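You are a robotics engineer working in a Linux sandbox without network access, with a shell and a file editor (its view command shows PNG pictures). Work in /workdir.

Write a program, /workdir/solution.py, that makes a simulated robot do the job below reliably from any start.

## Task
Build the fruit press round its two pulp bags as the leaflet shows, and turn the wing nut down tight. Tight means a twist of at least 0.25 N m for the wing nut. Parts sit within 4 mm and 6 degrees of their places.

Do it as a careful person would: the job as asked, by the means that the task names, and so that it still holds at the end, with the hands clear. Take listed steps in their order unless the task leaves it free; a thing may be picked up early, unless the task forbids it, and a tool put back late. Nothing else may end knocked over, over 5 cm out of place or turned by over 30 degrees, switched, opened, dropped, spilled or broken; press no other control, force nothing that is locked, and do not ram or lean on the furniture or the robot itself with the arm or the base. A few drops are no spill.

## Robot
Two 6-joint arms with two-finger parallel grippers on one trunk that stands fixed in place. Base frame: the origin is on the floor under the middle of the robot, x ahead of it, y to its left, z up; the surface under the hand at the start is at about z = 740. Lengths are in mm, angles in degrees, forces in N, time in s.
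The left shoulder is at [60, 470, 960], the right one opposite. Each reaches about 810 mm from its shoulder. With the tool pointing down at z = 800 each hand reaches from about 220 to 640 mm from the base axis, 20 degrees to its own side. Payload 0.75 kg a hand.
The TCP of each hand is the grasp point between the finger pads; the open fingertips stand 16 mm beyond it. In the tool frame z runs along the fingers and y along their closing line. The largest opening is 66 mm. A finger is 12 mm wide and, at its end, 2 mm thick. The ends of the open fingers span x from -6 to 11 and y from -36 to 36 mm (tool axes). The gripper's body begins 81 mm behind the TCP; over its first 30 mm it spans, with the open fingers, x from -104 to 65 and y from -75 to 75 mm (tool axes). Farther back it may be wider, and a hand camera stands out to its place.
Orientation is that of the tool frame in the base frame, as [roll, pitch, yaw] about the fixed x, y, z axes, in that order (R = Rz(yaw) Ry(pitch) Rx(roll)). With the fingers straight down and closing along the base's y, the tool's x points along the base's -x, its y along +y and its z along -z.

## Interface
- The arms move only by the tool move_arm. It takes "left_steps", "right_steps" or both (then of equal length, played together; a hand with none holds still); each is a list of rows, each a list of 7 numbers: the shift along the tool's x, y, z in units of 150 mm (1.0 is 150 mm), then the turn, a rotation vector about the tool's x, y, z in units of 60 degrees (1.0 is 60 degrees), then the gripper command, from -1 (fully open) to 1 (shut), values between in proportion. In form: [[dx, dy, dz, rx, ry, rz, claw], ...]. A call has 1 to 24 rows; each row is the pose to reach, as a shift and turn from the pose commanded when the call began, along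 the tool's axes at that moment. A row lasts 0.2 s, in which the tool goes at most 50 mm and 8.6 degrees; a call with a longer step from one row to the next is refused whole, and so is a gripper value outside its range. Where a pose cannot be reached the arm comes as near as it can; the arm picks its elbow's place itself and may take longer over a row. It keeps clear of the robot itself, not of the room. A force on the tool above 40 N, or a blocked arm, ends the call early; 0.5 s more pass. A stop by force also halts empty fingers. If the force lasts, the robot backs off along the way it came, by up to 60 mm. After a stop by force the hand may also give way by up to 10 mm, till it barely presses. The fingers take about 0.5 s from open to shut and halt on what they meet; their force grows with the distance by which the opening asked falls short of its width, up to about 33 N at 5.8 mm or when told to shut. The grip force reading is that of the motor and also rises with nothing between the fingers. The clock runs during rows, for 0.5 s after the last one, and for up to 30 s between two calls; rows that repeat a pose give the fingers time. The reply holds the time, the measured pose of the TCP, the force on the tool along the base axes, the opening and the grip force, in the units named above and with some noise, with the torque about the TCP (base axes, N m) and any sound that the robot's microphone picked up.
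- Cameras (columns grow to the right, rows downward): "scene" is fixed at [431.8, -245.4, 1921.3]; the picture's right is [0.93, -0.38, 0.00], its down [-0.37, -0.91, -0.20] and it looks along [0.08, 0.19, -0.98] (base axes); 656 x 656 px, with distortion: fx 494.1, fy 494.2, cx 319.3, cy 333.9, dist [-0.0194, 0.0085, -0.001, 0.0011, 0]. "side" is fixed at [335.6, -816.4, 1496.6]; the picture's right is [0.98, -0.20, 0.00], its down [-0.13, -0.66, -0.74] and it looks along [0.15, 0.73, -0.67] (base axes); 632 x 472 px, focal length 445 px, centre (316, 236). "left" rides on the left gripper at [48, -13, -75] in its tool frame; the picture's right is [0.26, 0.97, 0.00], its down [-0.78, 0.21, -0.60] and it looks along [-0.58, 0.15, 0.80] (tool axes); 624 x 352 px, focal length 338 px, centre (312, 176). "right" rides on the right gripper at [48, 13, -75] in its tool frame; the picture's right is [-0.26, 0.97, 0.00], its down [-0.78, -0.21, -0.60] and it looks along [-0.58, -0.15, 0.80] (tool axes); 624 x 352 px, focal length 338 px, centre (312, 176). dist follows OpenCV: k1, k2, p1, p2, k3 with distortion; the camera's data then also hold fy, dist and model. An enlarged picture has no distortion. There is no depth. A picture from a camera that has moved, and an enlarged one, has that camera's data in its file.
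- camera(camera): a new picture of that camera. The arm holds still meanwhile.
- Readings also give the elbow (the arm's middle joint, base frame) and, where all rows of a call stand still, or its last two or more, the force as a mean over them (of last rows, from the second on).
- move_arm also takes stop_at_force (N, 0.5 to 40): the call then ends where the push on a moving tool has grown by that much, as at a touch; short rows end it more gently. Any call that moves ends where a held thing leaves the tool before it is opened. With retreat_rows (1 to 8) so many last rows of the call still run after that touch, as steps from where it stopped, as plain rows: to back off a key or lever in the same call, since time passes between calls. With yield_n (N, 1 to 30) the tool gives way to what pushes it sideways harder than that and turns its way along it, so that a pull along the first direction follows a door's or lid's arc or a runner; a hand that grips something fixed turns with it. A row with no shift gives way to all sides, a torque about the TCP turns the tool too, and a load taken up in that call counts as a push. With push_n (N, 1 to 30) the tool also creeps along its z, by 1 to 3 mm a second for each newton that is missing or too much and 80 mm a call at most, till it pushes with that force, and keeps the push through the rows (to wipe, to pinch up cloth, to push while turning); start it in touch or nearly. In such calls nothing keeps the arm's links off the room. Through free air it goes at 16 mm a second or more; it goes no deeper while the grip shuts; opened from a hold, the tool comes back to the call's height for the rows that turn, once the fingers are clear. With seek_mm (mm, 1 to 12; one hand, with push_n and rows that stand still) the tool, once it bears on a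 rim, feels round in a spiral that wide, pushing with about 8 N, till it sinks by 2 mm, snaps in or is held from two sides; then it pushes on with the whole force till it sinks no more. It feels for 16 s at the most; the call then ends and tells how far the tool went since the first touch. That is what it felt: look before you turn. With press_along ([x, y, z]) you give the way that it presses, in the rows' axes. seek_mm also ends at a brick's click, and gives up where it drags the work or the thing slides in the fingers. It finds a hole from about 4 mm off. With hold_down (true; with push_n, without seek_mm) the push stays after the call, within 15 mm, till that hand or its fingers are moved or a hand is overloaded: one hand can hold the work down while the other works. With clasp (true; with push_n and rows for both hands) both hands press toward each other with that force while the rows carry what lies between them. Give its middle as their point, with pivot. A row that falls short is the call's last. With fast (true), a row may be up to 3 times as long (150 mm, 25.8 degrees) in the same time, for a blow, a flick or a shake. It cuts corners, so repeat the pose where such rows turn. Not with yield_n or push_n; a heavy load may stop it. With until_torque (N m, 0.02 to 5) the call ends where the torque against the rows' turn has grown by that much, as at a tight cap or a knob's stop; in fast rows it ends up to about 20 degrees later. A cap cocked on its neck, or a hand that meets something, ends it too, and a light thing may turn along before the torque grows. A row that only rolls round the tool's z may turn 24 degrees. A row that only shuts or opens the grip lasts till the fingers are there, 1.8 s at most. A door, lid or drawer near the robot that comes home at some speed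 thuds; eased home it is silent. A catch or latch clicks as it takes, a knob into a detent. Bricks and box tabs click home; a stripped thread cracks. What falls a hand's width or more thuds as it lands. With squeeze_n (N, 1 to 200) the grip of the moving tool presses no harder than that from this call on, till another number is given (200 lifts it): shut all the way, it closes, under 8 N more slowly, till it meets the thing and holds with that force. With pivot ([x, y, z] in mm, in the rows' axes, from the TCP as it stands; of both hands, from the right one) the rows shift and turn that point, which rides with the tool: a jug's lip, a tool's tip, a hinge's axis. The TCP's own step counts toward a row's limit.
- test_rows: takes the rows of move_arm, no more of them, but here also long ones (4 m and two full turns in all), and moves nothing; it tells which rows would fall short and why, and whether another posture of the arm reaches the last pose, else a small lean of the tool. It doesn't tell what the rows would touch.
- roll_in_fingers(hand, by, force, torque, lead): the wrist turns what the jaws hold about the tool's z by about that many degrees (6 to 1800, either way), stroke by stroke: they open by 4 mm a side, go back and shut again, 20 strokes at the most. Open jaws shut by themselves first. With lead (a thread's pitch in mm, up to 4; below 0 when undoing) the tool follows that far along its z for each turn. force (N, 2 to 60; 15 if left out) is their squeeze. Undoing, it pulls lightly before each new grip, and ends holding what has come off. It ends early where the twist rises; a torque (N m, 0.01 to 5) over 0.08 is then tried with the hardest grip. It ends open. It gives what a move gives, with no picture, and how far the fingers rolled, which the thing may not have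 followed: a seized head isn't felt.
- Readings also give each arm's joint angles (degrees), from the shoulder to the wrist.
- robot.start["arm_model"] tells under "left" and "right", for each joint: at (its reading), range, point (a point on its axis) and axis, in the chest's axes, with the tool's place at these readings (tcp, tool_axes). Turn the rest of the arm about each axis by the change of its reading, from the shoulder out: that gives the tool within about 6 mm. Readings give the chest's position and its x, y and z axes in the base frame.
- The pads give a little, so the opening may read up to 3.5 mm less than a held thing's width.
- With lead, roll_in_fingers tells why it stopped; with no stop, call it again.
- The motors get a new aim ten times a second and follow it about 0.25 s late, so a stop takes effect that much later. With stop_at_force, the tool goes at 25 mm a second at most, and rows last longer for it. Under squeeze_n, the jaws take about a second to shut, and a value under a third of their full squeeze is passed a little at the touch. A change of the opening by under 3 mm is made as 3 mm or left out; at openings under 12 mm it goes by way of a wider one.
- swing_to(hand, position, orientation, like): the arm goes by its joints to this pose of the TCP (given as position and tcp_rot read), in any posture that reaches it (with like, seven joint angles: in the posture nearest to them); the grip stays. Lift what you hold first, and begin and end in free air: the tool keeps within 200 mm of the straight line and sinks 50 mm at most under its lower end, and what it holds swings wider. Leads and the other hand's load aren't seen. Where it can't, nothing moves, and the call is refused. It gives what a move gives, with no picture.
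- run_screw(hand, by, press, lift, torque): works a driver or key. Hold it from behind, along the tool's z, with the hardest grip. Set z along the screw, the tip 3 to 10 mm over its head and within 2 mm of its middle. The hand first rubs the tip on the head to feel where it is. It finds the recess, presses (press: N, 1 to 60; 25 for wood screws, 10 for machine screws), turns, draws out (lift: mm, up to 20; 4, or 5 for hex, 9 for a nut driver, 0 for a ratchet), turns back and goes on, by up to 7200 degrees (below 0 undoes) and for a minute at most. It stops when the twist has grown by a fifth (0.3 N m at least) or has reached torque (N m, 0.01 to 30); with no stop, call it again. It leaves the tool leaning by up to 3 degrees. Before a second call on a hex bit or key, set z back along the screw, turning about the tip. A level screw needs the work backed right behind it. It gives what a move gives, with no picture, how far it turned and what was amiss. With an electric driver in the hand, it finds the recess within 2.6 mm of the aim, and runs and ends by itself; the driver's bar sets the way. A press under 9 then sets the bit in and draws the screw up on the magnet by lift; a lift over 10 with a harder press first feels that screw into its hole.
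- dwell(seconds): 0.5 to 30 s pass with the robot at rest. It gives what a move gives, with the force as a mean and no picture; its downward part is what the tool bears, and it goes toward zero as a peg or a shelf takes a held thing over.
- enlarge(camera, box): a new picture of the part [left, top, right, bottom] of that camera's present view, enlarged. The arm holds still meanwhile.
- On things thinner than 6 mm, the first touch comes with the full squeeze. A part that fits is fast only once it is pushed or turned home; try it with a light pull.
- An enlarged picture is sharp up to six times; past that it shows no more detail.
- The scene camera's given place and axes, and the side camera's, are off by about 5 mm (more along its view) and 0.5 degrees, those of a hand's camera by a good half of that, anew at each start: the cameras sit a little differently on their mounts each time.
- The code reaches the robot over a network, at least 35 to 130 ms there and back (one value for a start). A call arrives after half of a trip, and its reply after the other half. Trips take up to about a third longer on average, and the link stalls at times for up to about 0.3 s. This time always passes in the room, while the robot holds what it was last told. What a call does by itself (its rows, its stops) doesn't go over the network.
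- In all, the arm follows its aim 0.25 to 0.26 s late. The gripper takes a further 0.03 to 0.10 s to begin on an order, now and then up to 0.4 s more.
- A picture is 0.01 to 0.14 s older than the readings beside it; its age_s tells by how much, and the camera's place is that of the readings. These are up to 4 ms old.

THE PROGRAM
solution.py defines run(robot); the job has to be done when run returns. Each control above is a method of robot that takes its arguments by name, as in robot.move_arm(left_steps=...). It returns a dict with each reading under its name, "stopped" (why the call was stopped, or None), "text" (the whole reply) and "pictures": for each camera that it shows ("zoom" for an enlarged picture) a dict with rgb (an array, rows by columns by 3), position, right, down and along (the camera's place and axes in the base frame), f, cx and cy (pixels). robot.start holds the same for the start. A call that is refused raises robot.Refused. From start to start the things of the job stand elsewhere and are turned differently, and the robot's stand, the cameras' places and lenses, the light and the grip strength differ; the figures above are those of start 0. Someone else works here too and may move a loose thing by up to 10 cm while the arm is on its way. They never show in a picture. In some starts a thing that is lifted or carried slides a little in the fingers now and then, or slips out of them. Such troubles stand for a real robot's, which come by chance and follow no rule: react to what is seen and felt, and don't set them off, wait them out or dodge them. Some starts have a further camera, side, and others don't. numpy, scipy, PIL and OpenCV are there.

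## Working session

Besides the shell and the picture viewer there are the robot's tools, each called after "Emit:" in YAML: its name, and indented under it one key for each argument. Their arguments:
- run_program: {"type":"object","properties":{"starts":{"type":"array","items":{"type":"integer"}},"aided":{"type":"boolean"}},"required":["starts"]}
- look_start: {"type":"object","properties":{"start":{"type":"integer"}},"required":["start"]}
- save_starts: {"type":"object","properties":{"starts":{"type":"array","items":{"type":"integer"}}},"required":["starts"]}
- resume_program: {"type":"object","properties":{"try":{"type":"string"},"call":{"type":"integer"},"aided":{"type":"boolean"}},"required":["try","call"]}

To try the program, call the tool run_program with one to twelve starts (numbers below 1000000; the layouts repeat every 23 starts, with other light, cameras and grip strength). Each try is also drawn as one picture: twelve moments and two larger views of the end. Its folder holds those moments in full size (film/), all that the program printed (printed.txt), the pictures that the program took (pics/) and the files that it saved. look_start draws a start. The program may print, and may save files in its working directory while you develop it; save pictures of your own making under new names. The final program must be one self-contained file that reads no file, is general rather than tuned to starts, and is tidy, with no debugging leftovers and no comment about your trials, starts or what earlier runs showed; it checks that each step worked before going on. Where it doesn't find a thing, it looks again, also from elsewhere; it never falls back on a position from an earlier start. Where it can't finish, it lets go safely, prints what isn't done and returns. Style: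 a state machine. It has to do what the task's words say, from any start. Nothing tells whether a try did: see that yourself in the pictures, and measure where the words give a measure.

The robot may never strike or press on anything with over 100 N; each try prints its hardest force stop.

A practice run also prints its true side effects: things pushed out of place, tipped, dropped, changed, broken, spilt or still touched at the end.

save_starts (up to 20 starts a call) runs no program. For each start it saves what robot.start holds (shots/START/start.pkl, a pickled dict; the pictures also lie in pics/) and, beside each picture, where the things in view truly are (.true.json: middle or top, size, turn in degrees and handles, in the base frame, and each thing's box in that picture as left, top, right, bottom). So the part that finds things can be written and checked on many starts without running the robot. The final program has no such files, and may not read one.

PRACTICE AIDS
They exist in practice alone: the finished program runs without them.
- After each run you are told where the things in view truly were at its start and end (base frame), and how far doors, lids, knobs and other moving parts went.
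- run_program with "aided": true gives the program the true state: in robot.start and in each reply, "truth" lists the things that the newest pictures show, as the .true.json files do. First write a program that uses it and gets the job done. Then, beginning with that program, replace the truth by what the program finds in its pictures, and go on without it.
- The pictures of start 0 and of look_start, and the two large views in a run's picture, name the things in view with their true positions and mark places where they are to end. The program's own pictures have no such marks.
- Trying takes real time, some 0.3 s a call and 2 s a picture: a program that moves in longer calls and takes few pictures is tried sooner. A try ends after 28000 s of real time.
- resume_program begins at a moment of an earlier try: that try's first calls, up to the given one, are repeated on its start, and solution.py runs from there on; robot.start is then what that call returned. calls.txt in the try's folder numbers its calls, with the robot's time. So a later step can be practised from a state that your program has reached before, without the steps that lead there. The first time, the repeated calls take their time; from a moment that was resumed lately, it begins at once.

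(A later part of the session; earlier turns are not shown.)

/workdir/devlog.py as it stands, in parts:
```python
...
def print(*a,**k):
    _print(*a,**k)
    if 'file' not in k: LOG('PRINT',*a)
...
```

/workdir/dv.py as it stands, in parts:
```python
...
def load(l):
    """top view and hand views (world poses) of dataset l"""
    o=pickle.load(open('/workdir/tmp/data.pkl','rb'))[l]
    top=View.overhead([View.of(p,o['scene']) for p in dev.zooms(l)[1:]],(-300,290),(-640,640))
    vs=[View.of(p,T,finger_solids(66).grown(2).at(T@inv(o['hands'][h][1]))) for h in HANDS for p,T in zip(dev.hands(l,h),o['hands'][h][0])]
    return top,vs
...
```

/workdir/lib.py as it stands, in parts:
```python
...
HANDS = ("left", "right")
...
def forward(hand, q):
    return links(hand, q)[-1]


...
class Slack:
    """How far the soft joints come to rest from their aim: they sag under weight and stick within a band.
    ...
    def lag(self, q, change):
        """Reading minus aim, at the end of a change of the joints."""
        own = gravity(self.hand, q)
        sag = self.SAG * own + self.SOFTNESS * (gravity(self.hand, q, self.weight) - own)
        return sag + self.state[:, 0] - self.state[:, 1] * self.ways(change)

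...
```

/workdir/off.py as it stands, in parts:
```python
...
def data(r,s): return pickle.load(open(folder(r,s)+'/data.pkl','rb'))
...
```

```bash
cd /workdir && for s in 48 56 72 47 61 55; do echo == $s; ./lg 24 $s | grep -E "RECOVER|swing . \[0 -60" | cut -c1-100 | awk '/RECOVER/{printf "R(%s) ",$1; next}{printf "%s%s%s ",$4,$13,""}END{print ""}'; done
```

```text
== 48
l[-7.5 r[-10.4 l[-2.1 r[-5 r[-0.3 R(481s) l[-0.3 r[1 R(617s) r[-0.9 r[1 r[-1 l[0.2 r[-1.6 r[-1.8 r[0.5 l[0.7 l[-1.5 r[-0.9 l[0.5 l[1 r[-0.4 l[1.7 l[-1.4 r[-0.1 l[3.2 l[-2.4 r[-2.2 l[-3.2 l[-0.7 l[0.6 r[1 
== 56
l[-6.5 r[-6.3 l[-9 r[-6.4 l[-4.8 r[-5.1 r[-5.2 r[-7.8 r[-3.5 l[-1.5 r[-10.4 r[-5.9 l[2.2 l[1.1 r[0.8 l[-2.1 r[-0.5 r[-2.6 r[2.6 l[1.1 r[-1.6 l[-3.1 r[0 l[-1.1 l[0.2 R(1449s) l[-1.3 r[-0.7 r[1.3 l[-2 r[1.8 l[2.4 l[-1.5 r[-1.2 l[0.1 l[0.5 r[0.4 l[-0.7 r[-3.1 
== 72
l[-9.6 r[-5.6 l[-4.9 r[-5.9 r[-6 r[-7.3 r[-4.7 r[-9.4 r[-13.7 l[0.8 r[-0 l[-0.8 r[0.9 R(809s) l[-10.3 R(826s) r[4 l[-9.3 r[-1.2 r[3.6 R(1121s) l[-1.1 R(1131s) R(1134s) r[-9.1 r[-12.7 R(1472s) l[-2.2 r[-5.4 r[-8.3 l[0.1 r[-6.7 r[-5.5 l[-2.5 r[1.1 l[2.2 r[2.3 l[0.2 r[-1.2 
== 47
l[-6.1 r[-6.3 l[-12.8 r[-4 r[2.2 l[-2.4 r[0.4 R(451s) l[0.8 r[-3.5 l[1.5 r[0.8 l[-0.7 r[3.5 l[3.6 r[2.5 l[1.3 r[2.7 R(840s) r[-1.8 r[0.1 l[3 l[-2.6 r[-2.2 l[0.8 l[-1.8 r[4.2 l[-1.3 l[-1.7 r[-2.5 R(1084s) l[-3.2 l[0.2 r[-3.9 l[4.3 l[1.8 r[1.4 l[1.7 r[-2.4 l[-2.2 r[-1.2 R(1467s) l[5.7 R(1473s) R(1476s) r[-10.5 r[-6.1 r[-8.3 l[6.7 r[-8.2 r[-13.1 r[-7.6 r[-6.1 r[-4.8 l[-2 r[-4.9 r[-3.8 l[0.6 r[-6.1 
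== 61
l[-11 r[-9.7 l[-5.9 r[-6.1 r[-0.9 r[0.5 l[1.7 l[-1.9 r[0.1 l[0.8 l[0.7 r[1.5 l[4.9 R(871s) l[2.1 l[0.4 r[-3 l[1.6 l[1.1 R(963s) r[-2.4 r[-1.5 l[-2.3 l[-0.7 l[-0.3 l[-0.3 l[-0.2 l[1.4 r[-0.3 R(1353s) r[0.9 R(1465s) r[-1.1 R(1569s) r[1.9 l[-4.9 l[0.2 l[-2.4 r[1.7 l[1.8 l[1.3 r[0.8 l[1.1 R(1972s) r[-6.6 l[-1.1 R(1994s) r[-3.1 l[0 r[-3.1 R(2125s) l[-4.7 r[-10.1 l[-3 r[-11.3 
== 55
l[-9.1 r[-8.2 l[-5.7 r[-1.3 R(94s) l[-2.3 r[-8 r[-5.7 r[-5.3 R(480s) l[1.7 R(558s) l[-1.6 r[-0.6 r[2 R(884s) l[-3.9 r[4.7 l[0.9 r[6.3 R(976s) l[2.2 r[5.7 l[0.8 r[1.9 l[0.4 l[0.5 r[4.6 R(1179s) l[2.6 r[-0.3 l[2.8 l[1.1 r[-0 l[3 r[2.5 l[1.1 r[-0.6 R(1512s) r[1 l[-2 r[-2.8 r[-5 l[-4.2 r[-1 r[-6 l[0.2 r[0.1 r[-1.8 l[2.1 r[-1.2 r[-4.3 l[0.6 r[-1.9 r[1.7 l[-1.7 r[-0.8 r[-2.9 l[-0.2 r[-6.6 r[1 l[4.3 r[-5 r[-3.1 l[-0.4 r[0.9 r[0.9 l[-2.3 r[2.9 R(2078s) r[-7.8 l[-3.4 r[0.6 r[1.2 l[-3.2 r[-4.6 r[-4.1 
```

```bash
cd /workdir && python - <<'EOF'
import pickle,numpy as np,sys,re
sys.path.insert(0,'.')
np.set_printoptions(precision=1,suppress=True,linewidth=200)
from lib import *
for s in (48,56,55):
    D=pickle.load(open(f'runs/024_start{s}/data.pkl','rb'))['servo']
    R=[float(l.split()[1]) for l in open(f'runs/024_start{s}/calls.txt') if 'dwell' in l]
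    for t in R[:4]:
        for h in HANDS:
            def res(ds):
                o=[]
                for d in ds:
                    sl=Slack(h); sl.weight=d['weight']; m=d['aim']+sl.lag(d['want'],d['want']-d['q0'])
                    o.append(forward(h,d['q'])[:3,3]-forward(h,m)[:3,3])
                return np.median(o,0) if o else None
            ds=[d for d in D if d['hand']==h and d['free'] and d['want'][1]>0]
            print(s,t,h,res([d for d in ds if d['time']<t][-10:]),res([d for d in ds if d['time']>t][:10]))
EOF
```

```text
48 483.4 left [-0.8 -0.7 -0.2] [ 0.2 -0.1  1.3]
48 483.4 right [3.  1.7 9.2] [0.1 0.2 0.5]
48 618.3 left [0.4 0.4 1.7] [-0.1  0.4 -0. ]
48 618.3 right [-0.3  0.2  1.7] [-0.8 -0.2 -0.3]
56 1450.6 left [0.4 0.3 0.6] [0.2 0.4 0.3]
56 1450.6 right [ 0.5 -0.3  3. ] [-0.2 -0.6 -0.6]
55 95.4 left [1.  0.1 4.9] [0.2 0.6 0.5]
55 95.4 right [2.  0.7 5.5] [3.2 1.1 6.8]
55 481.3 left [-1.7  0.5  0.1] [ 0.8  0.7 -1. ]
55 481.3 right [ 2.4  1.9 11.4] [ 0.9  0.2 -0.3]
55 558.9 left [-1.1  0.5  0.5] [0.6 0.4 0.3]
55 558.9 right [1.3 0.7 2.7] [-0.4  0.1 -0.4]
55 885.1 left [-1.1  0.1 -0.3] [ 1.5 -0.1  5.7]
55 885.1 right [-0.3 -0.4  0.3] [-1.2 -0.4 -4.3]
```

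```bash
cd /workdir; grep -rhoi "[^.;]*command[^.;]*" runs/00[0-9]_*/printed.txt runs/00[0-9]_*/*.txt 2>/dev/null | sed -E 's/[0-9.]+/N/g' | sort | uniq -c | sort -rn | head -8 | cut -c1-250; python - <<'EOF'
import pickle,numpy as np,sys,re,glob
sys.path.insert(0,'/workdir')
np.set_printoptions(precision=1,suppress=True,linewidth=200)
from lib import *
for f in sorted(glob.glob('/workdir/runs/024_*')):
    D=pickle.load(open(f+'/data.pkl','rb'))['servo']
    R=[float(l.split()[1]) for l in open(f+'/calls.txt') if 'dwell' in l]
    for h in HANDS:
        ds=[d for d in D if d['hand']==h and d['free'] and d['want'][1]>-30]; o=[]
        for d in ds:
            sl=Slack(h); sl.weight=d['weight']; m=d['aim']+sl.lag(d['want'],d['want']-d['q0'])
            o.append(forward(h,d['q'])[:3,3]-forward(h,m)[:3,3])
        o=np.array(o); n=12; j=np.array([np.median(o[i:i+n],0)-np.median(o[i-n:i],0) for i in range(n,len(o)-n)]); a=np.linalg.norm(j,axis=1)
        while len(a) and a.max()>9:
            i=int(np.median(np.nonzero(a>a.max()*.9)[0][:7])); print(f[-7:],h,round(ds[i+n]['time']),j[i],'q',ds[i+n]['q'].round(),'dwell',[round(r) for r in R if abs(r-ds[i+n]['time'])<40]); a[max(0,i-n):i+n]=0
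EOF
```

```text
< truncated: earlier output is in /tmp/bash_jobs.1000/347b49120e38/stdout >
 dwell []
start51 left 1007 [ 0.7 -0.5 -0.1] q [ 63.  39.  92.  57. -56. -38.] dwell []
start51 left 1007 [ 0.7 -0.5 -0.1] q [ 63.  39.  92.  57. -56. -38.] dwell []
start51 left 1007 [ 0.7 -0.5 -0.1] q [ 63.  39.  92.  57. -56. -38.] dwell []
start51 left 1007 [ 0.7 -0.5 -0.1] q [ 63.  39.  92.  57. -56. -38.] dwell []
start51 left 1007 [ 0.7 -0.5 -0.1] q [ 63.  39.  92.  57. -56. -38.] dwell []
start51 left 1007 [ 0.7 -0.5 -0.1] q [ 63.  39.  92.  57. -56. -38.] dwell []
start51 left 1007 [ 0.7 -0.5 -0.1] q [ 63.  39.  92.  57. -56. -38.] dwell []
start51 left 1007 [ 0.7 -0.5 -0.1] q [ 63.  39.  92.  57. -56. -38.] dwell []
start51 left 1007 [ 0.7 -0.5 -0.1] q [ 63.  39.  92.  57. -56. -38.] dwell []
start51 left 1007 [ 0.7 -0.5 -0.1] q [ 63.  39.  92.  57. -56. -38.] dwell []
start51 left 1007 [ 0.7 -0.5 -0.1] q [ 63.  39.  92.  57. -56. -38.] dwell []
start51 left 1007 [ 0.7 -0.5 -0.1] q [ 63.  39.  92.  57. -56. -38.] dwell []
start51 left 1007 [ 0.7 -0.5 -0.1] q [ 63.  39.  92.  57. -56. -38.] dwell []
start51 left 1007 [ 0.7 -0.5 -0.1] q [ 63.  39.  92.  57. -56. -38.] dwell []
start51 left 1007 [ 0.7 -0.5 -0.1] q [ 63.  39.  92.  57. -56. -38.] dwell []
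start51 left 1007 [ 0.7 -0.5 -0.1] q [ 63.  39.  92.  57. -56. -38.] dwell []
start51 left 1007 [ 0.7 -0.5 -0.1] q [ 63.  39.  92.  57. -56. -38.] dwell []
start51 left 1007 [ 0.7 -0.5 -0.1] q [ 63.  39.  92.  57. -56. -38.] dwell []
start51 left 1007 [ 0.7 -0.5 -0.1] q [ 63.  39.  92.  57. -56. -38.] dwell []
start51 left 1007 [ 0.7 -0.5 -0.1] q [ 63.  39.  92.  57. -56. -38.] dwell []
start51 left 1007 [ 0.7 -0.5 -0.1] q [ 63.  39.  92.  57. -56. -38.] dwell []
start51 left 1007 [ 0.7 -0.5 -0.1] q [ 63.  39.  92.  57. -56. -38.] dwell []
start51 left 1007 [ 0.7 -0.5 -0.1] q [ 63.  39.  92.  57. -56. -38.] dwell []
start51 left 1007 [ 0.7 -0.5 -0.1] q [ 63.  39.  92.  57. -56. -38.] dwell []
start51 left 1007 [ 0.7 -0.5 -0.1] q [ 63.  39.  92.  57. -56. -38.] dwell []
start51 left 1007 [ 0.7 -0.5 -0.1] q [ 63.  39.  92.  57. -56. -38.] dwell []
start51 left 1007 [ 0.7 -0.5 -0.1] q [ 63.  39.  92.  57. -56. -38.] dwell []
start51 left 1007 [ 0.7 -0.5 -0.1] q [ 63.  39.  92.  57. -56. -38.] dwell []
start51 left 1007 [ 0.7 -0.5 -0.1] q [ 63.  39.  92.  57. -56. -38.] dwell []
start51 left 1007 [ 0.7 -0.5 -0.1] q [ 63.  39.  92.  57. -56. -38.] dwell []
start51 left 1007 [ 0.7 -0.5 -0.1] q [ 63.  39.  92.  57. -56. -38.] dwell []
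start51 left 1007 [ 0.7 -0.5 -0.1] q [ 63.  39.  92.  57. -56. -38.] dwell []
start51 left 1007 [ 0.7 -0.5 -0.1] q [ 63.  39.  92.  57. -56. -38.] dwell []
start51 left 1007 [ 0.7 -0.5 -0.1] q [ 63.  39.  92.  57. -56. -38.] dwell []
start51 left 1007 [ 0.7 -0.5 -0.1] q [ 63.  39.  92.  57. -56. -38.] dwell []
start51 left 1007 [ 0.7 -0.5 -0.1] q [ 63.  39.  92.  57. -56. -38.] dwell []
start51 left 1007 [ 0.7 -0.5 -0.1] q [ 63.  39.  92.  57. -56. -38.] dwell []
start51 left 1007 [ 0.7 -0.5 -0.1] q [ 63.  39.  92.  57. -56. -38.] dwell []
start51 left 1007 [ 0.7 -0.5 -0.1] q [ 63.  39.  92.  57. -56. -38.] dwell []
start51 left 1007 [ 0.7 -0.5 -0.1] q [ 63.  39.  92.  57. -56. -38.] dwell []
start51 left 1007 [ 0.7 -0.5 -0.1] q [ 63.  39.  92.  57. -56. -38.] dwell []
start51 left 1007 [ 0.7 -0.5 -0.1] q [ 63.  39.  92.  57. -56. -38.] dwell []
start51 left 1007 [ 0.7 -0.5 -0.1] q [ 63.  39.  92.  57. -56. -38.] dwell []
start51 left 1007 [ 0.7 -0.5 -0.1] q [ 63.  39.  92.  57. -56. -38.] dwell []
start51 left 1007 [ 0.7 -0.5 -0.1] q [ 63.  39.  92.  57. -56. -38.] dwell []
start51 left 1007 [ 0.7 -0.5 -0.1] q [ 63.  39.  92.  57. -56. -38.] dwell []
start51 left 1007 [ 0.7 -0.5 -0.1] q [ 63.  39.  92.  57. -56. -38.] dwell []
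start51 left 1007 [ 0.7 -0.5 -0.1] q [ 63.  39.  92.  57. -56. -38.] dwell []
start51 left 1007 [ 0.7 -0.5 -0.1] q [ 63.  39.  92.  57. -56. -38.] dwell []
start51 left 1007 [ 0.7 -0.5 -0.1] q [ 63.  39.  92.  57. -56. -38.] dwell []
start51 left 1007 [ 0.7 -0.5 -0.1] q [ 63.  39.  92.  57. -56. -38.] dwell []
start51 left
Still running in the background as job /tmp/bash_jobs.1000/347b49120e38 (pid 12176).
```

```bash
kill -- -$(cat /tmp/bash_jobs.1000/347b49120e38/pid); sleep 1; head -c 1500 /tmp/bash_jobs.1000/347b49120e38/stdout | head -12; rm -f /tmp/bash_jobs.1000/347b49120e38/stdout; cd /workdir; cat > tmp/jumps.py <<'EOF'
import pickle,numpy as np,sys,re,glob
sys.path.insert(0,'/workdir')
np.set_printoptions(precision=1,suppress=True,linewidth=200)
from lib import *
for f in sorted(glob.glob(f'/workdir/runs/{int(sys.argv[1]):03d}_*')):
    D=pickle.load(open(f+'/data.pkl','rb'))['servo']
    R=[float(l.split()[1]) for l in open(f+'/calls.txt') if 'dwell' in l]
    for h in HANDS:
        ds=[d for d in D if d['hand']==h and d['free'] and d['want'][1]>-30]; o=[]
        for d in ds:
            sl=Slack(h); sl.weight=d['weight']; m=d['aim']+sl.lag(d['want'],d['want']-d['q0'])
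            o.append(forward(h,d['q'])[:3,3]-forward(h,m)[:3,3])
        o=np.array(o); n=12; j=np.array([np.median(o[i:i+n],0)-np.median(o[i-n:i],0) for i in range(n,len(o)-n)]).reshape(-1,3); a=np.linalg.norm(j,axis=1)
        for _ in range(3):
            if not len(a) or a.max()<10: break
            i=a.argmax(); print(f[-7:],h,round(ds[i+n]['time']),j[i],'q',ds[i+n]['q'].round(),'dwell',[round(r) for r in R if abs(r-ds[i+n]['time'])<40]); a[max(0,i-n):i+n]=0
EOF
timeout 200 python tmp/jumps.py 24 | head -40
```

```text
start32 right 267 [11.3 -4.6 26.8] q [33. 51. 57. 60. 47.  5.] dwell []
start32 right 335 [ -8.8   3.1 -26.3] q [ 22.  44.  85. 104.  61.  52.] dwell []
start32 right 431 [ 8.9 -0.6 27.1] q [33. 51. 56. 61. 47.  5.] dwell []
start32 right 464 [ 9.  -0.  27.1] q [33. 51. 57. 62. 47.  4.] dwell []
start32 right 483 [ -8.8   1.4 -27.4] q [20. 50. 72. 95. 71. 45.] dwell []
start32 right 222 [ 4.4  2.6 22. ] q [38. 38. 68. 18. 42. 58.] dwell []
start32 right 394 [ 6.8  1.  21.9] q [38. 44. 52.  8. 62. 62.] dwell []
start32 right 770 [ 4.2 -0.9 14.8] q [  21.   55.   69.   85.   30. -105.] dwell []
start32 right 810 [ -3.5   0.9 -12.1] q [14. 26. 90. 67. 59. 29.] dwell []
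start40 left 977 [-12.9   5.5 -14.3] q [ 16.  47.  61.   6.  56. -79.] dwell [973, 982, 1014, 1016]
start44 right 320 [ -0.8  -2.6 -11.5] q [ 66.  58.  51.   0.  42. 170.] dwell []
start47 left 1024 [10.1  0.9 20.9] q [ 3. 56. 60. -2. 41. 95.] dwell []
start32 right 277 [-11.4   3.7 -27.4] q [33. 49. 59. 60. 46.  5.] dwell []
start32 right 263 [10.4 -5.6 27.1] q [33. 51. 56. 60. 48.  6.] dwell []
start32 right 474 [ -8.9   0.5 -27.6] q [33. 50. 57. 60. 47.  6.] dwell []
start40 left 977 [-12.9   5.5 -14.3] q [ 16.  47.  61.   6.  56. -79.] dwell [973, 982, 1014, 1016]
start44 right 323 [ -0.8  -2.5 -11.9] q [ 66.  58.  52.   1.  40. 169.] dwell []
start47 left 1022 [10.2  0.7 21.3] q [ 4. 50. 65. -2. 42. 97.] dwell []
start47 left 1040 [ -9.2  -0.3 -20.8] q [-0. 56. 59. -1. 42. 93.] dwell []
start47 left 1143 [ 6.4 -1.7 11.1] q [  -9.   54.   68. -147.  -30. -141.] dwell []
start48 left 239 [ -0.9   3.1 -13.3] q [ 46.  34.  95. -19.  33.  43.] dwell []
start48 right 1919 [ 1.  -0.5 14.1] q [ 27.  45.  67. -90. -67.  72.] dwell []
start48 right 1592 [-1.5 -4.4 12.1] q [ 62.  42.  61.  96. -61. -78.] dwell []
start48 right 1727 [  0.8   4.2 -11.5] q [ 35.  31.  94. -51. -38.  44.] dwell []
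start51 left 1066 [ -2.1   0.4 -10.7] q [  43.   29.  104.   42.   21. -120.] dwell []
start55 right 493 [ -2.1  -1.5 -11.8] q [ 49.  -6. 138. -25. -32. -73.] dwell [481]
start56 left 1888 [ 0.4 -0.7 13.9] q [23. 46. 53. 87. 73. 86.] dwell []
start56 right 986 [ -4.2  -2.2 -26.6] q [39. 48. 43.  8. 67. 65.] dwell []
start56 right 970 [ 2.8 -1.4 17.4] q [39. 41. 52.  8. 65. 64.] dwell []
start56 right 1522 [-1.3 -3.3 10.9] q [ 40.  34.  58.  17.  51. -26.] dwell []
start60 left 804 [ -8.9   1.1 -18.1] q [  2.  54.  60.   5.  58. 157.] dwell []
start60 left 787 [ 8.2 -1.  17.9] q [  5.  46.  61.   5.  59. 160.] dwell []
start60 right 1084 [ -4.   -1.6 -17. ] q [  13.   59.   47.   -2.   38. -167.] dwell []
start60 right 1287 [ -3.8  -1.1 -13.3] q [  29.    7.  106.   -9.   30. -102.] dwell [1316]
start60 right 972 [ 2.2  1.5 11. ] q [  2.  12. 101.  44.  53.  40.] dwell [950]
start61 left 1757 [ -7.5  -0.5 -24.2] q [ 49.  43.  59. -20.  43. -53.] dwell []
start61 left 1741 [ 6.3 -0.9 23.6] q [ 49.  40.  49. -17.  56. -60.] dwell []
start61 left 1853 [ 6.5  1.7 22.6] q [47. 46. 48. -1. 60.  1.] dwell []
start72 left 1786 [ 2.5 -2.2 -9.7] q [ 47.  28.  73. -27.  46.  39.] dwell []
start72 right 592 [  1.8   0.  -11.7] q [ 71.  50.  64.  93. -68. -66.] dwell []
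start72 right 1812 [  0.2   0.2 -11.3] q [  36.   57.   33. -103.  -57.  102.] dwell []
start72 right 1358 [-5.8 -1.3 -8.4] q [26. 53. 51. 90. 68. 81.] dwell []
start73 right 358 [ -1.3  -0.2 -12.2] q [ 83.  49.  61. 113. -87. -14.] dwell []
```

```bash
cd /workdir && for s in 47 48 55 56 60 72 61 44 51; do echo "== $s"; ./lg 24 $s | grep -E " hoop|STANDING|PRINT" | awk '/CHOOSE hoop/{f=1} /CHOOSE bag/{f=0} f' | grep -E "PICK|PUT|HAND_OVER|STANDING|PRINT|MISFIT|LAY" | sed -E 's/ in\[\[.*score/ score/; s/ way\[[^]]*\]//; s/hoop //' | awk '/STANDING/{printf "%s ",$5; next}{print}' | cut -c1-170 | head -24; done
```

```text
== 47
1390s c984 PICK take hoop[-126 204 762] left w16 pad[0 64 3] dir[-0.64,-0.07,-0.76] q[18 54 69 14 94 -157] then None score 11.1 skew 0
1404s c995 PUT put [0 0 907] drop 0 q[39 39 63 28 47 -45] score 0.9
[162 1439s c1026 MISFIT [0.68,0.02] [-2.2 1.6 -0.5 -0.1 -0 -0.5]
1467s c1043 PRINT HAND_OVER: the right arm stopped: stopped in row 3 (right hand): the force on the tool passed its limit at 40 N (the readings are from after the stop); 
1473s c1046 PRINT EXAMINE: the right arm stopped: stopped in row 4 (right hand): the force on the tool passed its limit at 40 N (the readings are from after the stop); th
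1476s c1048 PRINT HAND_OVER: the right arm stopped: stopped in row 4 (right hand): the force on the tool passed its limit at 40 N (the readings are from after the stop); 
== 48
1034s c802 PICK take hoop[-133 228 762] left w16 pad[-64 0 3] dir[0.07,-0.76,-0.64] q[25 29 137 -74 -46 16] then None score 10.7 skew 0
1053s c815 PUT put [0 0 907] drop 0 q[58 45 58 -34 34 43] score 1.2
[-126 [54 1108s c861 MISFIT [0.18,0.03] [0.7 -0.2 -0.3 0.2 -0 0.6]
2000s c1474 PRINT The press is built and the wing nut is tight.
== 55
1162s c977 PICK take hoop[-125 250 762] left w16 pad[45 45 3] dir[0.58,-0.5,-0.64] q[18 29 135 -28 -35 11] then None score 10.8 skew 0
1179s c991 PRINT PICK: the left arm stopped: stopped in row 5 (left hand): the held thing left the tool; the commanded pose is now the measured one
1215s c1020 PICK take hoop[-123 250 759] left w16 pad[17 -62 3] dir[0.62,0.24,-0.75] q[54 39 102 -60 49 125] then None score 10.7 skew 0
1231s c1032 PUT put [0 0 907] drop 0 q[38 48 47 -140 -70 106] score 0.0
[162 [126 [-164 1328s c1119 MISFIT [0.82,0.09] [3.1 -1.2 0.1 0.4 0.3 0.1]
1512s c1244 PRINT NUDGE: a pose is out of the right arm's reach
2078s c1619 PRINT NUDGE: a pose is out of the right arm's reach
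== 56
776s c629 PICK take hoop[-171 247 762] left w16 pad[55 -32 3] dir[-0.38,-0.67,-0.64] q[18 45 95 54 68 -133] then None score 10.7 skew 0
794s c641 PUT put [0 0 907] drop 0 q[37 44 60 30 33 -37] score 0.4
[54 [18 866s c703 MISFIT [0.61,0.05] [1.5 -2 -0.1 0 0.3 0.3]
1449s c1145 PRINT PICK: the nut is not where it was
1988s c1471 PRINT The press is built and the wing nut is tight.
== 60
888s c666 PICK take hoop[-184 317 761] left w16 pad[-31 56 2] dir[-0.27,-0.21,-0.94] q[-4 18 135 16 43 -159] then None score 10.7 skew 0
905s c678 PUT put [0 0 907] drop 0 q[35 37 61 21 79 -87] score 0.5
[162 932s c705 MISFIT [0.27,0.02] [-0.2 -1.1 -0.3 -0.1 -0 -0.1]
949s c716 PRINT PICK: the right arm stopped: stopped in row 7 (right hand): the held thing left the tool; the commanded pose is now the measured one
1195s c894 PRINT PUT: the right arm stopped: stopped in row 6 (right hand): the held thing left the tool; the commanded pose is now the measured one
1220s c911 PRINT CHECK: the bag does not sit right
1220s c911 PRINT CHOOSE: no bag can be taken
1311s c967 PRINT CHOOSE: no bag can be taken
1378s c1021 PRINT CHOOSE: no bag can be taken
1452s c1077 PRINT CHOOSE: no bag can be taken
1520s c1132 PRINT CHOOSE: no bag can be taken
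1592s c1187 PRINT CHOOSE: no bag can be taken
1662s c1241 PRINT CHOOSE: no bag can be taken
1728s c1295 PRINT CHOOSE: no bag can be taken
1803s c1350 PRINT CHOOSE: no bag can be taken
1875s c1406 PRINT CHOOSE: no bag can be taken
1946s c1461 PRINT CHOOSE: no bag can be taken
1946s c1461 PRINT Not done: fit the bag,fit the board,fit the board,fit the block,fit the block,fit the plate,fit the nut,tighten the wing nut
== 72
958s c764 PICK take hoop[-174 225 762] left w16 pad[55 -32 3] dir[-0.29,-0.71,-0.64] q[7 41 104 -128 -65 36] then None score 11.3 skew 0
975s c778 PUT put [0 0 907] drop 0 q[26 41 64 -132 -48 105] score 0.9
[126 [126 1034s c829 MISFIT [0.29,0.24] [-0.2 -1.1 -1.4 -0.6 1.3 -0.5]
1121s c899 PRINT HAND_OVER: the right arm stopped: stopped in row 4 (right hand): the force on the tool passed its limit at 40 N (the readings are from after the stop); t
1131s c904 PRINT EXAMINE: the right arm stopped: stopped in row 4 (right hand): the force on the tool passed its limit at 40 N (the readings are from after the stop); the
1134s c906 PRINT HAND_OVER: the right arm stopped: stopped in row 4 (right hand): the force on the tool passed its limit at 40 N (the readings are from after the stop); t
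1472s c1199 PRINT PICK: the right arm stopped: stopped in row 5 (right hand): the held thing left the tool; the commanded pose is now the measured one
2018s c1546 PRINT The press is built and the wing nut is tight.
== 61
1237s c972 PICK take hoop[-176 243 761] left w16 pad[62 -17 -1] dir[-0.05,-0.5,-0.86] q[24 31 113 51 35 -112] then None score 11.1 skew 0
1253s c984 PUT put [0 0 907] drop 0 q[47 46 47 -17 62 39] score -1.1
[125 [-18 [90 [-162 [-162 1353s c1075 PRINT PUT: the does not go into its place
1368s c1085 PUT put [0 0 907] drop 0 q[48 45 49 -19 61 40] score -0.8
[90 [125 [90 [-162 [125 1465s c1175 PRINT PUT: the does not go into its place
1480s c1185 PUT put [0 0 907] drop 0 q[48 45 50 -20 59 41] score -0.5
[90 [-162 [-162 [90 [-90 1569s c1266 PRINT PUT: the does not go into its place
1584s c1276 LAY_DOWN 
1621s c1304 PICK take hoop[-125 195 761] left w16 pad[-32 -55 3] dir[-0.0,-0.5,-0.87] q[27 37 99 44 37 -96] then None score 11.1 skew 0
1636s c1316 PUT put [0 0 907] drop 0 q[47 45 49 -15 61 36] score -0.8
[125 1667s c1347 MISFIT [0.18,0.02] [0.2 -0.7 -0.6 -0.1 0.1 0.5]
1972s c1589 PRINT PUT: the right arm stopped: stopped in row 6 (right hand): the held thing left the tool; the commanded pose is now the measured one
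1994s c1604 PRINT CHECK: the block is not in its place
2125s c1711 PRINT PICK: the right arm stopped: stopped in row 5 (right hand): the held thing left the tool; the commanded pose is now the measured one
== 44
935s c764 PICK take hoop[-136 286 762] left w16 pad[-32 55 -1] dir[-0.27,-0.22,-0.94] q[1 23 124 19 49 -156] then None score 12.3 skew 0
963s c785 PRINT EXAMINE: the does not show clearly in the hand
968s c786 PUT put [0 0 907] drop 8 q[28 30 76 32 64 -138] score 2.4
979s c795 PRINT PUT: the does not show clearly in the hand
996s c805 HAND_OVER pass take hoop[-193 -82 920] right w16 pad[45 45 3] dir[0.2,0.95,-0.23] q[46 22 112 122 43 -9] then None score -1.6 skew 0
1010s c815 PRINT HAND_OVER: the is not where it was
1024s c825 LAY_DOWN 
1063s c854 PICK take hoop[-124 150 805] left w16 pad[-55 -32 -1] dir[0.06,-0.51,-0.86] q[30 19 115 47 35 -14] then right score 5.6 skew 0
1070s c860 PRINT PICK: the is not where it was
1097s c884 PRINT CHOOSE: no is in view
1159s c938 PRINT CHOOSE: no is in view
1238s c994 PRINT CHOOSE: no is in view
1312s c1050 PRINT CHOOSE: no is in view
1378s c1104 PRINT CHOOSE: no is in view
1454s c1160 PRINT CHOOSE: no is in view
1525s c1215 PRINT CHOOSE: no is in view
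1597s c1269 PRINT CHOOSE: no is in view
1669s c1324 PRINT CHOOSE: no is in view
1736s c1378 PRINT CHOOSE: no is in view
1736s c1378 PRINT Not done: fit the hoop,fit the bag,fit the bag,fit the board,fit the board,fit the block,fit the block,fit the plate,fit the nut,tighten the wing nut
== 51
1164s c906 PICK take hoop[-125 250 762] left w16 pad[-62 -14 5] dir[0.34,-0.69,-0.64] q[34 31 128 -44 -32 20] then None score 7.2 skew 0
1180s c920 PUT put [0 0 907] drop 0 q[45 56 36 28 50 -41] score -1.2
[-18 1203s c935 PRINT PUT: a pose is out of the left arm's reach
1220s c945 PUT put [0 0 907] drop 0 q[46 58 29 23 54 -35] score -4.1
1234s c948 PRINT PUT: the right arm did not get where it was sent
1250s c955 PRINT EXAMINE: the right arm did not get where it was sent
1251s c956 LAY_DOWN 
1273s c968 PRINT SURVEY: the right arm did not get where it was sent
1277s c971 PRINT SURVEY: the right arm did not get where it was sent
1278s c972 PRINT SURVEY: the right arm has no way back
1280s c973 PRINT SURVEY: the right arm has no way back
1281s c974 PRINT SURVEY: the right arm has no way back
1282s c975 PRINT SURVEY: the right arm has no way back
1284s c976 PRINT SURVEY: the right arm has no way back
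1285s c977 PRINT SURVEY: the right arm has no way back
1287s c978 PRINT SURVEY: the right arm has no way back
1288s c979 PRINT SURVEY: the right arm has no way back
1289s c980 PRINT SURVEY: the right arm has no way back
1289s c980 PRINT FINISH: the right arm has no way back
1289s c980 PRINT Not done: fit the hoop,fit the bag,fit the bag,fit the board,fit the board,fit the block,fit the block,fit the plate,fit the nut,tighten the wing nut
```

```bash
cd /workdir && ./lg 24 44 764 826 | grep -v "cam \|pan q" | cut -c1-170 | head -50; cat fv.py | head -30
```

```text
935s c764 fit115 inspect stave q0.75 views [275,276,277] d [0.1 -0 1 -0.2 -0.1 0.8] at [-55.3 -18 853 ]
935s c764 MISFIT stave [0.14,0.08] [0.1 -0 1 -0.2 -0.1 0.8]
935s c764 CHOOSE hoop 
935s c764 PICK hoop take hoop[-136 286 762] left w16 pad[-32 55 -1] dir[-0.27,-0.22,-0.94] q[1 23 124 19 49 -156] way[0 0 70] then None score 12.3 skew 0
938s c765 jaws l 26 -> 26.0 force 0.1
942s c766 swing l [1 12 122 17 61 -152] 2 err [-0 -0.8 0.5 -0.1 -0.3 0 ]
943s c767 glide l 4mm miss [-2.2 0.4 -1.3] F [-4 0 2] open 26.0
943s c768 fit116 close_in hoop q0.80 views [278] d [-0.5 -1.3 -0 0.6 -0.9 0 ] at [-136.9 284.6 761.9]
945s c769 glide l 36mm miss [-1.9 0.3 -1.9] F [0 1 2] open 26.0
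945s c770 fit117 close_in hoop q0.77 views [278,279] d [-0.7 -1 -0.5 -0.1 -0.8 -0 ] at [-137.1 284.8 761.4]
946s c771 glide l 34mm miss [0.1 0.1 0 ] F [-2 -0 3] open 26.0
948s c772 jaws l 0 -> 16.0 force 25.3
950s c773 glide l 71mm miss [-0.5 1.4 0.6] F [-0 0 -7] open 21.2
950s c775 fit118 look_in_hand hoop q0.69 views [280,281] d [-2.2 -0.6 -4.4 23.5 -3.6 -6.9] at [-142.2 289.6 810.1]
950s c775 EXAMINE hoop 
954s c776 swing r [0 -60 122 0 112 0] 1 err [0.7 -0.8 0.1 -0.2 0.1 0.9]
957s c777 swing_to [38 -9 0 134 -14 -14 -90] [37.7,-7.6,0.0,134.6,-14.2,-13.7,-90.1]
960s c779 swing l [47 -8 138 -21 -32 -75] 2 err [0.3 -0.2 -0.2 0.1 0.2 -0.4]
961s c780 glide l 4mm miss [-0.6 -1.2 -1.4] F [-1 -0 2] open 20.8
963s c783 glide l 2mm miss [0.1 0.5 -0.3] F [3 -3 -5] open 13.2
963s c785 PRINT EXAMINE: the hoop does not show clearly in the hand
963s c785 RECOVER hoop 
968s c786 CARRY hoop 
968s c786 PUT hoop put [0 0 907] drop 8 q[28 30 76 32 64 -138] in[[0.0,0.0,35.0],[0.0,0.0,70.0]] back[3 34 61] score 2.4
969s c787 swing_to [39 2 0 106 1 14 -128] [38.7,1.9,0.0,107.2,-0.1,13.7,-127.5]
973s c789 swing l [28 28 67 30 74 -132] 2 err [-0.2 -0.1 0 0.2 0.2 0.1]
973s c789 jaws r 66 -> 66.0 force 0.0
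977s c790 swing r [46 36 60 16 57 -17] 1 err [0.2 -0.2 0.3 0 0.2 -0.1]
978s c791 glide r 4mm miss [0.2 -1.3 1.3] F [-5 -6 -1] open 66.0
979s c792 glide l 4mm miss [-0 0.4 1 ] F [-4 3 -4] open 12.4
979s c795 fit119 measure_load hoop q0.24 views [286,287,288] d [1.6 1.8 -1.2 -2 0.6 -2.1] at [5.2 1.2 1003.7]
979s c795 PRINT PUT: the hoop does not show clearly in the hand
979s c795 RECOVER hoop 
981s c796 EXAMINE hoop 
986s c797 swing r [0 -60 122 0 112 0] 1 err [1 -0.6 -0.1 -0.2 -0.1 1.2]
992s c799 swing l [30 2 126 103 60 -41] 2 err [-0.1 -0.3 -0.1 0 -0 0 ]
993s c800 glide l 4mm miss [0.4 -0.2 -0.6] F [-1 2 1] open 12.0
996s c803 glide l 1mm miss [-0.9 -0.5 -0.4] F [2 -2 -5] open 12.0
996s c805 EXAMINED moved [-5.5 1.7 -13.1 -0.2 141.1 -4.3] pad [-41.7 53.8 2.9]
996s c805 fit120 examine
996s c805 CARRY hoop 
996s c805 HAND_OVER hoop pass take hoop[-193 -82 920] right w16 pad[45 45 3] dir[0.2,0.95,-0.23] q[46 22 112 122 43 -9] way[-14 -67 16] then None score -1.6 skew 0
1000s c806 swing l [48 26 105 112 55 -77] 1 err [0.3 -0.2 -0.1 0.1 -0.3 0.4]
1001s c807 glide l 3mm miss [0.7 -0.7 0.9] F [-1 1 0] open 12.0
1001s c809 fit121 look_in_hand hoop q0.73 views [293,294] d [-0 0 -0.1 1.2 -0.2 0.7] at [-191.1 -84.4 920.2]
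1002s c810 jaws r 32 -> 32.0 force 0.1
1007s c811 swing r [39 13 124 116 48 -8] 2 err [-0.1 0.5 -0.2 -0.3 0.3 -0.1]
1008s c812 glide r 5mm miss [-1.3 0.1 0.9] F [1 1 -5] open 32.0
1008s c813 fit122 close_in hoop q0.36 views [295] d [0.4 -0.1 0.1 0.9 0.1 0.8] at [-190.7 -84.4 920.3]
1010s c814 glide r 36mm miss [-0.8 0.6 -2.7] F [-4 -5 1] open 32.0
import sys,cv2,numpy as np
# fv.py run start n n n ... : fit overlays in rows up to 1500 px
out=sys.argv[1]; ims=[]
for a in sys.argv[2:]:
    if ':' in a: d='/workdir/runs/%03d_start%s'%(int(a.split(':')[0]),a.split(':')[1]); continue
    if a[0]=='p':
        import glob; fs=sorted(glob.glob(d+'/pics/*.png'),key=lambda f:int(f.split('/')[-1].split('_')[0])); fs=[f for f in fs if not f.split('/')[-1].startswith('000')]; im=cv2.imread(fs[int(a[1:])-1]); ims.append(cv2.resize(im,(im.shape[1]*300//im.shape[0],300),interpolation=cv2.INTER_AREA)); continue
    lo,hi=(a.split('-')*2)[:2]
    for n in range(int(lo),int(hi)+1):
        im=cv2.imread(d+'/fits/%03d.jpg'%n)
        if im is not None: ims+=np.split(im,im.shape[1]//300,1)
rows=[[]]
for im in ims:
    if sum(i.shape[1] for i in rows[-1])+im.shape[1]>1600: rows.append([])
    rows[-1].append(im)
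rows=[np.hstack(r) for r in rows]; W=max(r.shape[1] for r in rows)
cv2.imwrite(f'/workdir/tmp/{out}.png',np.vstack([np.pad(r,((0,0),(0,W-r.shape[1]),(0,0))) for r in rows]))
```

```bash
cd /workdir && python fv.py a 24:44 117-118 p282 p283 p284 p285 119-120 && sed -n 95,151p src/25_parts.py
```

```text
def sleeve_shape():
    return ring(8, 9.6, -40, 40, 8), Edges.wall(circle(9.4, 16), -40, 40, step=12) + bore(8, -40, 40, 16)


def hoop_shape():
    edges = Edges.wall(circle(71.6, 40), -9.5, 9.5, step=12) + bore(55.8, 5, 9.5, 40)
    return ring(55.8, 72, -9.5, 9.5, 20), edges


def plate_shape():
    pieces, edges = plain(oblong(72, 34), 12, (0.2, 0.2, 0.8))
    return pieces, edges + Edges.wall(circle(8.5, 12)[::-1], 0, 5.6, "top") + Edges.wall(circle(8.5, 12), -5.6, 0, "foot")


def nut_shape():
    wing = np.array([(x, s * y, z) for x, y, *zs in ((14, 7.2, -7.3, 12.6), (45, 4.9, 7.3, 23))
                     for z in zs for s in (1, -1)])
    pieces = [prism(circle(17, 14), -13, 13), wing, wing * [-1, -1, 1]]
    edges = Edges.union([Edges.wall(circle(17, 20), -13, 13), bore(7.5, -13, 13, 10), *map(Edges.hull, pieces[1:])])
    return pieces, edges[Solids.union(map(Solids.hull, pieces)).distance(edges.points) > -1]


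def across_segment(radius, cut, zs):
    """Pinches from the flat to the round side of a segment; off its middle they squeeze it out."""
    ys = (0, 10, -10, 15, -15, 19, -19)
    widths = [np.sqrt(radius ** 2 - max(abs(y) - 5, 0) ** 2) - cut for y in ys]
    return [(X, ((width + cut - radius) / 2, y, z), width, -(y / 11) ** 2) for y, width in zip(ys, widths) for z in zs]


WOOD, MIRROR = [(-0.25, 0.25, -0.14, 1)], [(-1, 0.2, -1, 1)]
RED, PULP, IRON = [(0.28, 2, -1, 1), (-0.2, 2, -1, -0.14)], [(-0.08, 0.7, -1, -0.14)], [(-1, 0.0, -1, -0.11)]

BASE = Kind("base", 1, base_shape(), 1.0, RED, [], spins(1), [])
SLEEVE = Kind("sleeve", 1, sleeve_shape(), 0.03, MIRROR, [Z, X], spins(18, X),
              [(X, (0, 0, z), 19, 0) for z in (0, 14, 24, 31)], 90, 0.78)
STAVE = Kind("stave", 10, plain(oblong(10, 30), 120, 1.05), 0.025, WOOD,
             [X, Z, Y, (1, 0, 1.1), (0, 1, 1.2), (1, 0.45, 0), (1, 0, 0.3)], spins(2, X),
             [(Y, (0, 0, z), 30, merit) for z, merit in ((0, 0), (25, 0), (42, 0), (52, 0), (55, -1))]
             + [(X, (0, y, z), 10, -y / 10) for y in (0, 8) for z in (0, 25, 42, 52)])
HOOP = Kind("hoop", 1, hoop_shape(), 0.12, RED, [Z], spins(24),
            [(X, (63.9, 0, z), 16.2, merit) for z, merit in ((-1, 0), (3, -1))])
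BAG = Kind("bag", 2, plain(segment(50.9, 11.9), 86, (0.7, 3.4, 5.6)), 0.15, PULP, [Z, X, -X, (-1, 0.2, 0), (-1, 0.45, 0)], spins(1, X),
           across_segment(50.9, 11.9, (0, 20, 31)), contrast=0.92)
BOARD = Kind("board", 2, plain(segment(51.7, 8.5), 22, (0.8, 1, 1.1)), 0.05, WOOD,
             [Z, (0.45, 0, 1), (-0.45, 0, 1), (0, 0.45, 1), (0, -0.45, 1)], spins(1, X),
             across_segment(51.7, 8.5, (0, 4))
             + [(Z, (x, y, 0), 22, -1) for x, y in ((10, 0), (-11, 0), (-11, 36), (2, 25))])
BLOCK = Kind("block", 2, plain(oblong(22, 80), 24, 0.8), 0.03, WOOD, [Z, Y], spins(2, X),
             [(axis, y * Y + side * np.cross(axis, Y), width, -y / 30)
              for axis, width in ((X, 22), (Z, 24)) for y in (0, 18, 31) for side in (0, 4)])
PLATE = Kind("plate", 1, plate_shape(), 0.15, IRON, [Z], spins(2, X),
             [(Y, (x, 0, 0), 34, -x / 15) for x in (0, 14, 27)] + [(Z, (26, 0, 0), 12, -2)])
NUT = Kind("nut", 1, nut_shape(), 0.1, RED, [Z, Y, -Z, (0.4, 0, 1), (0, 0.4, 1)], spins(2),
           [(Y, (0, 0, z), 34, 0) for z in (-5, 0, 5)] + [(Y, (33, 0, 10), 12, -2), (Z, (0, 11, 0), 26, -1)])
KINDS = (HOOP, BAG, NUT, PLATE, BOARD, BLOCK, SLEEVE, STAVE)
```

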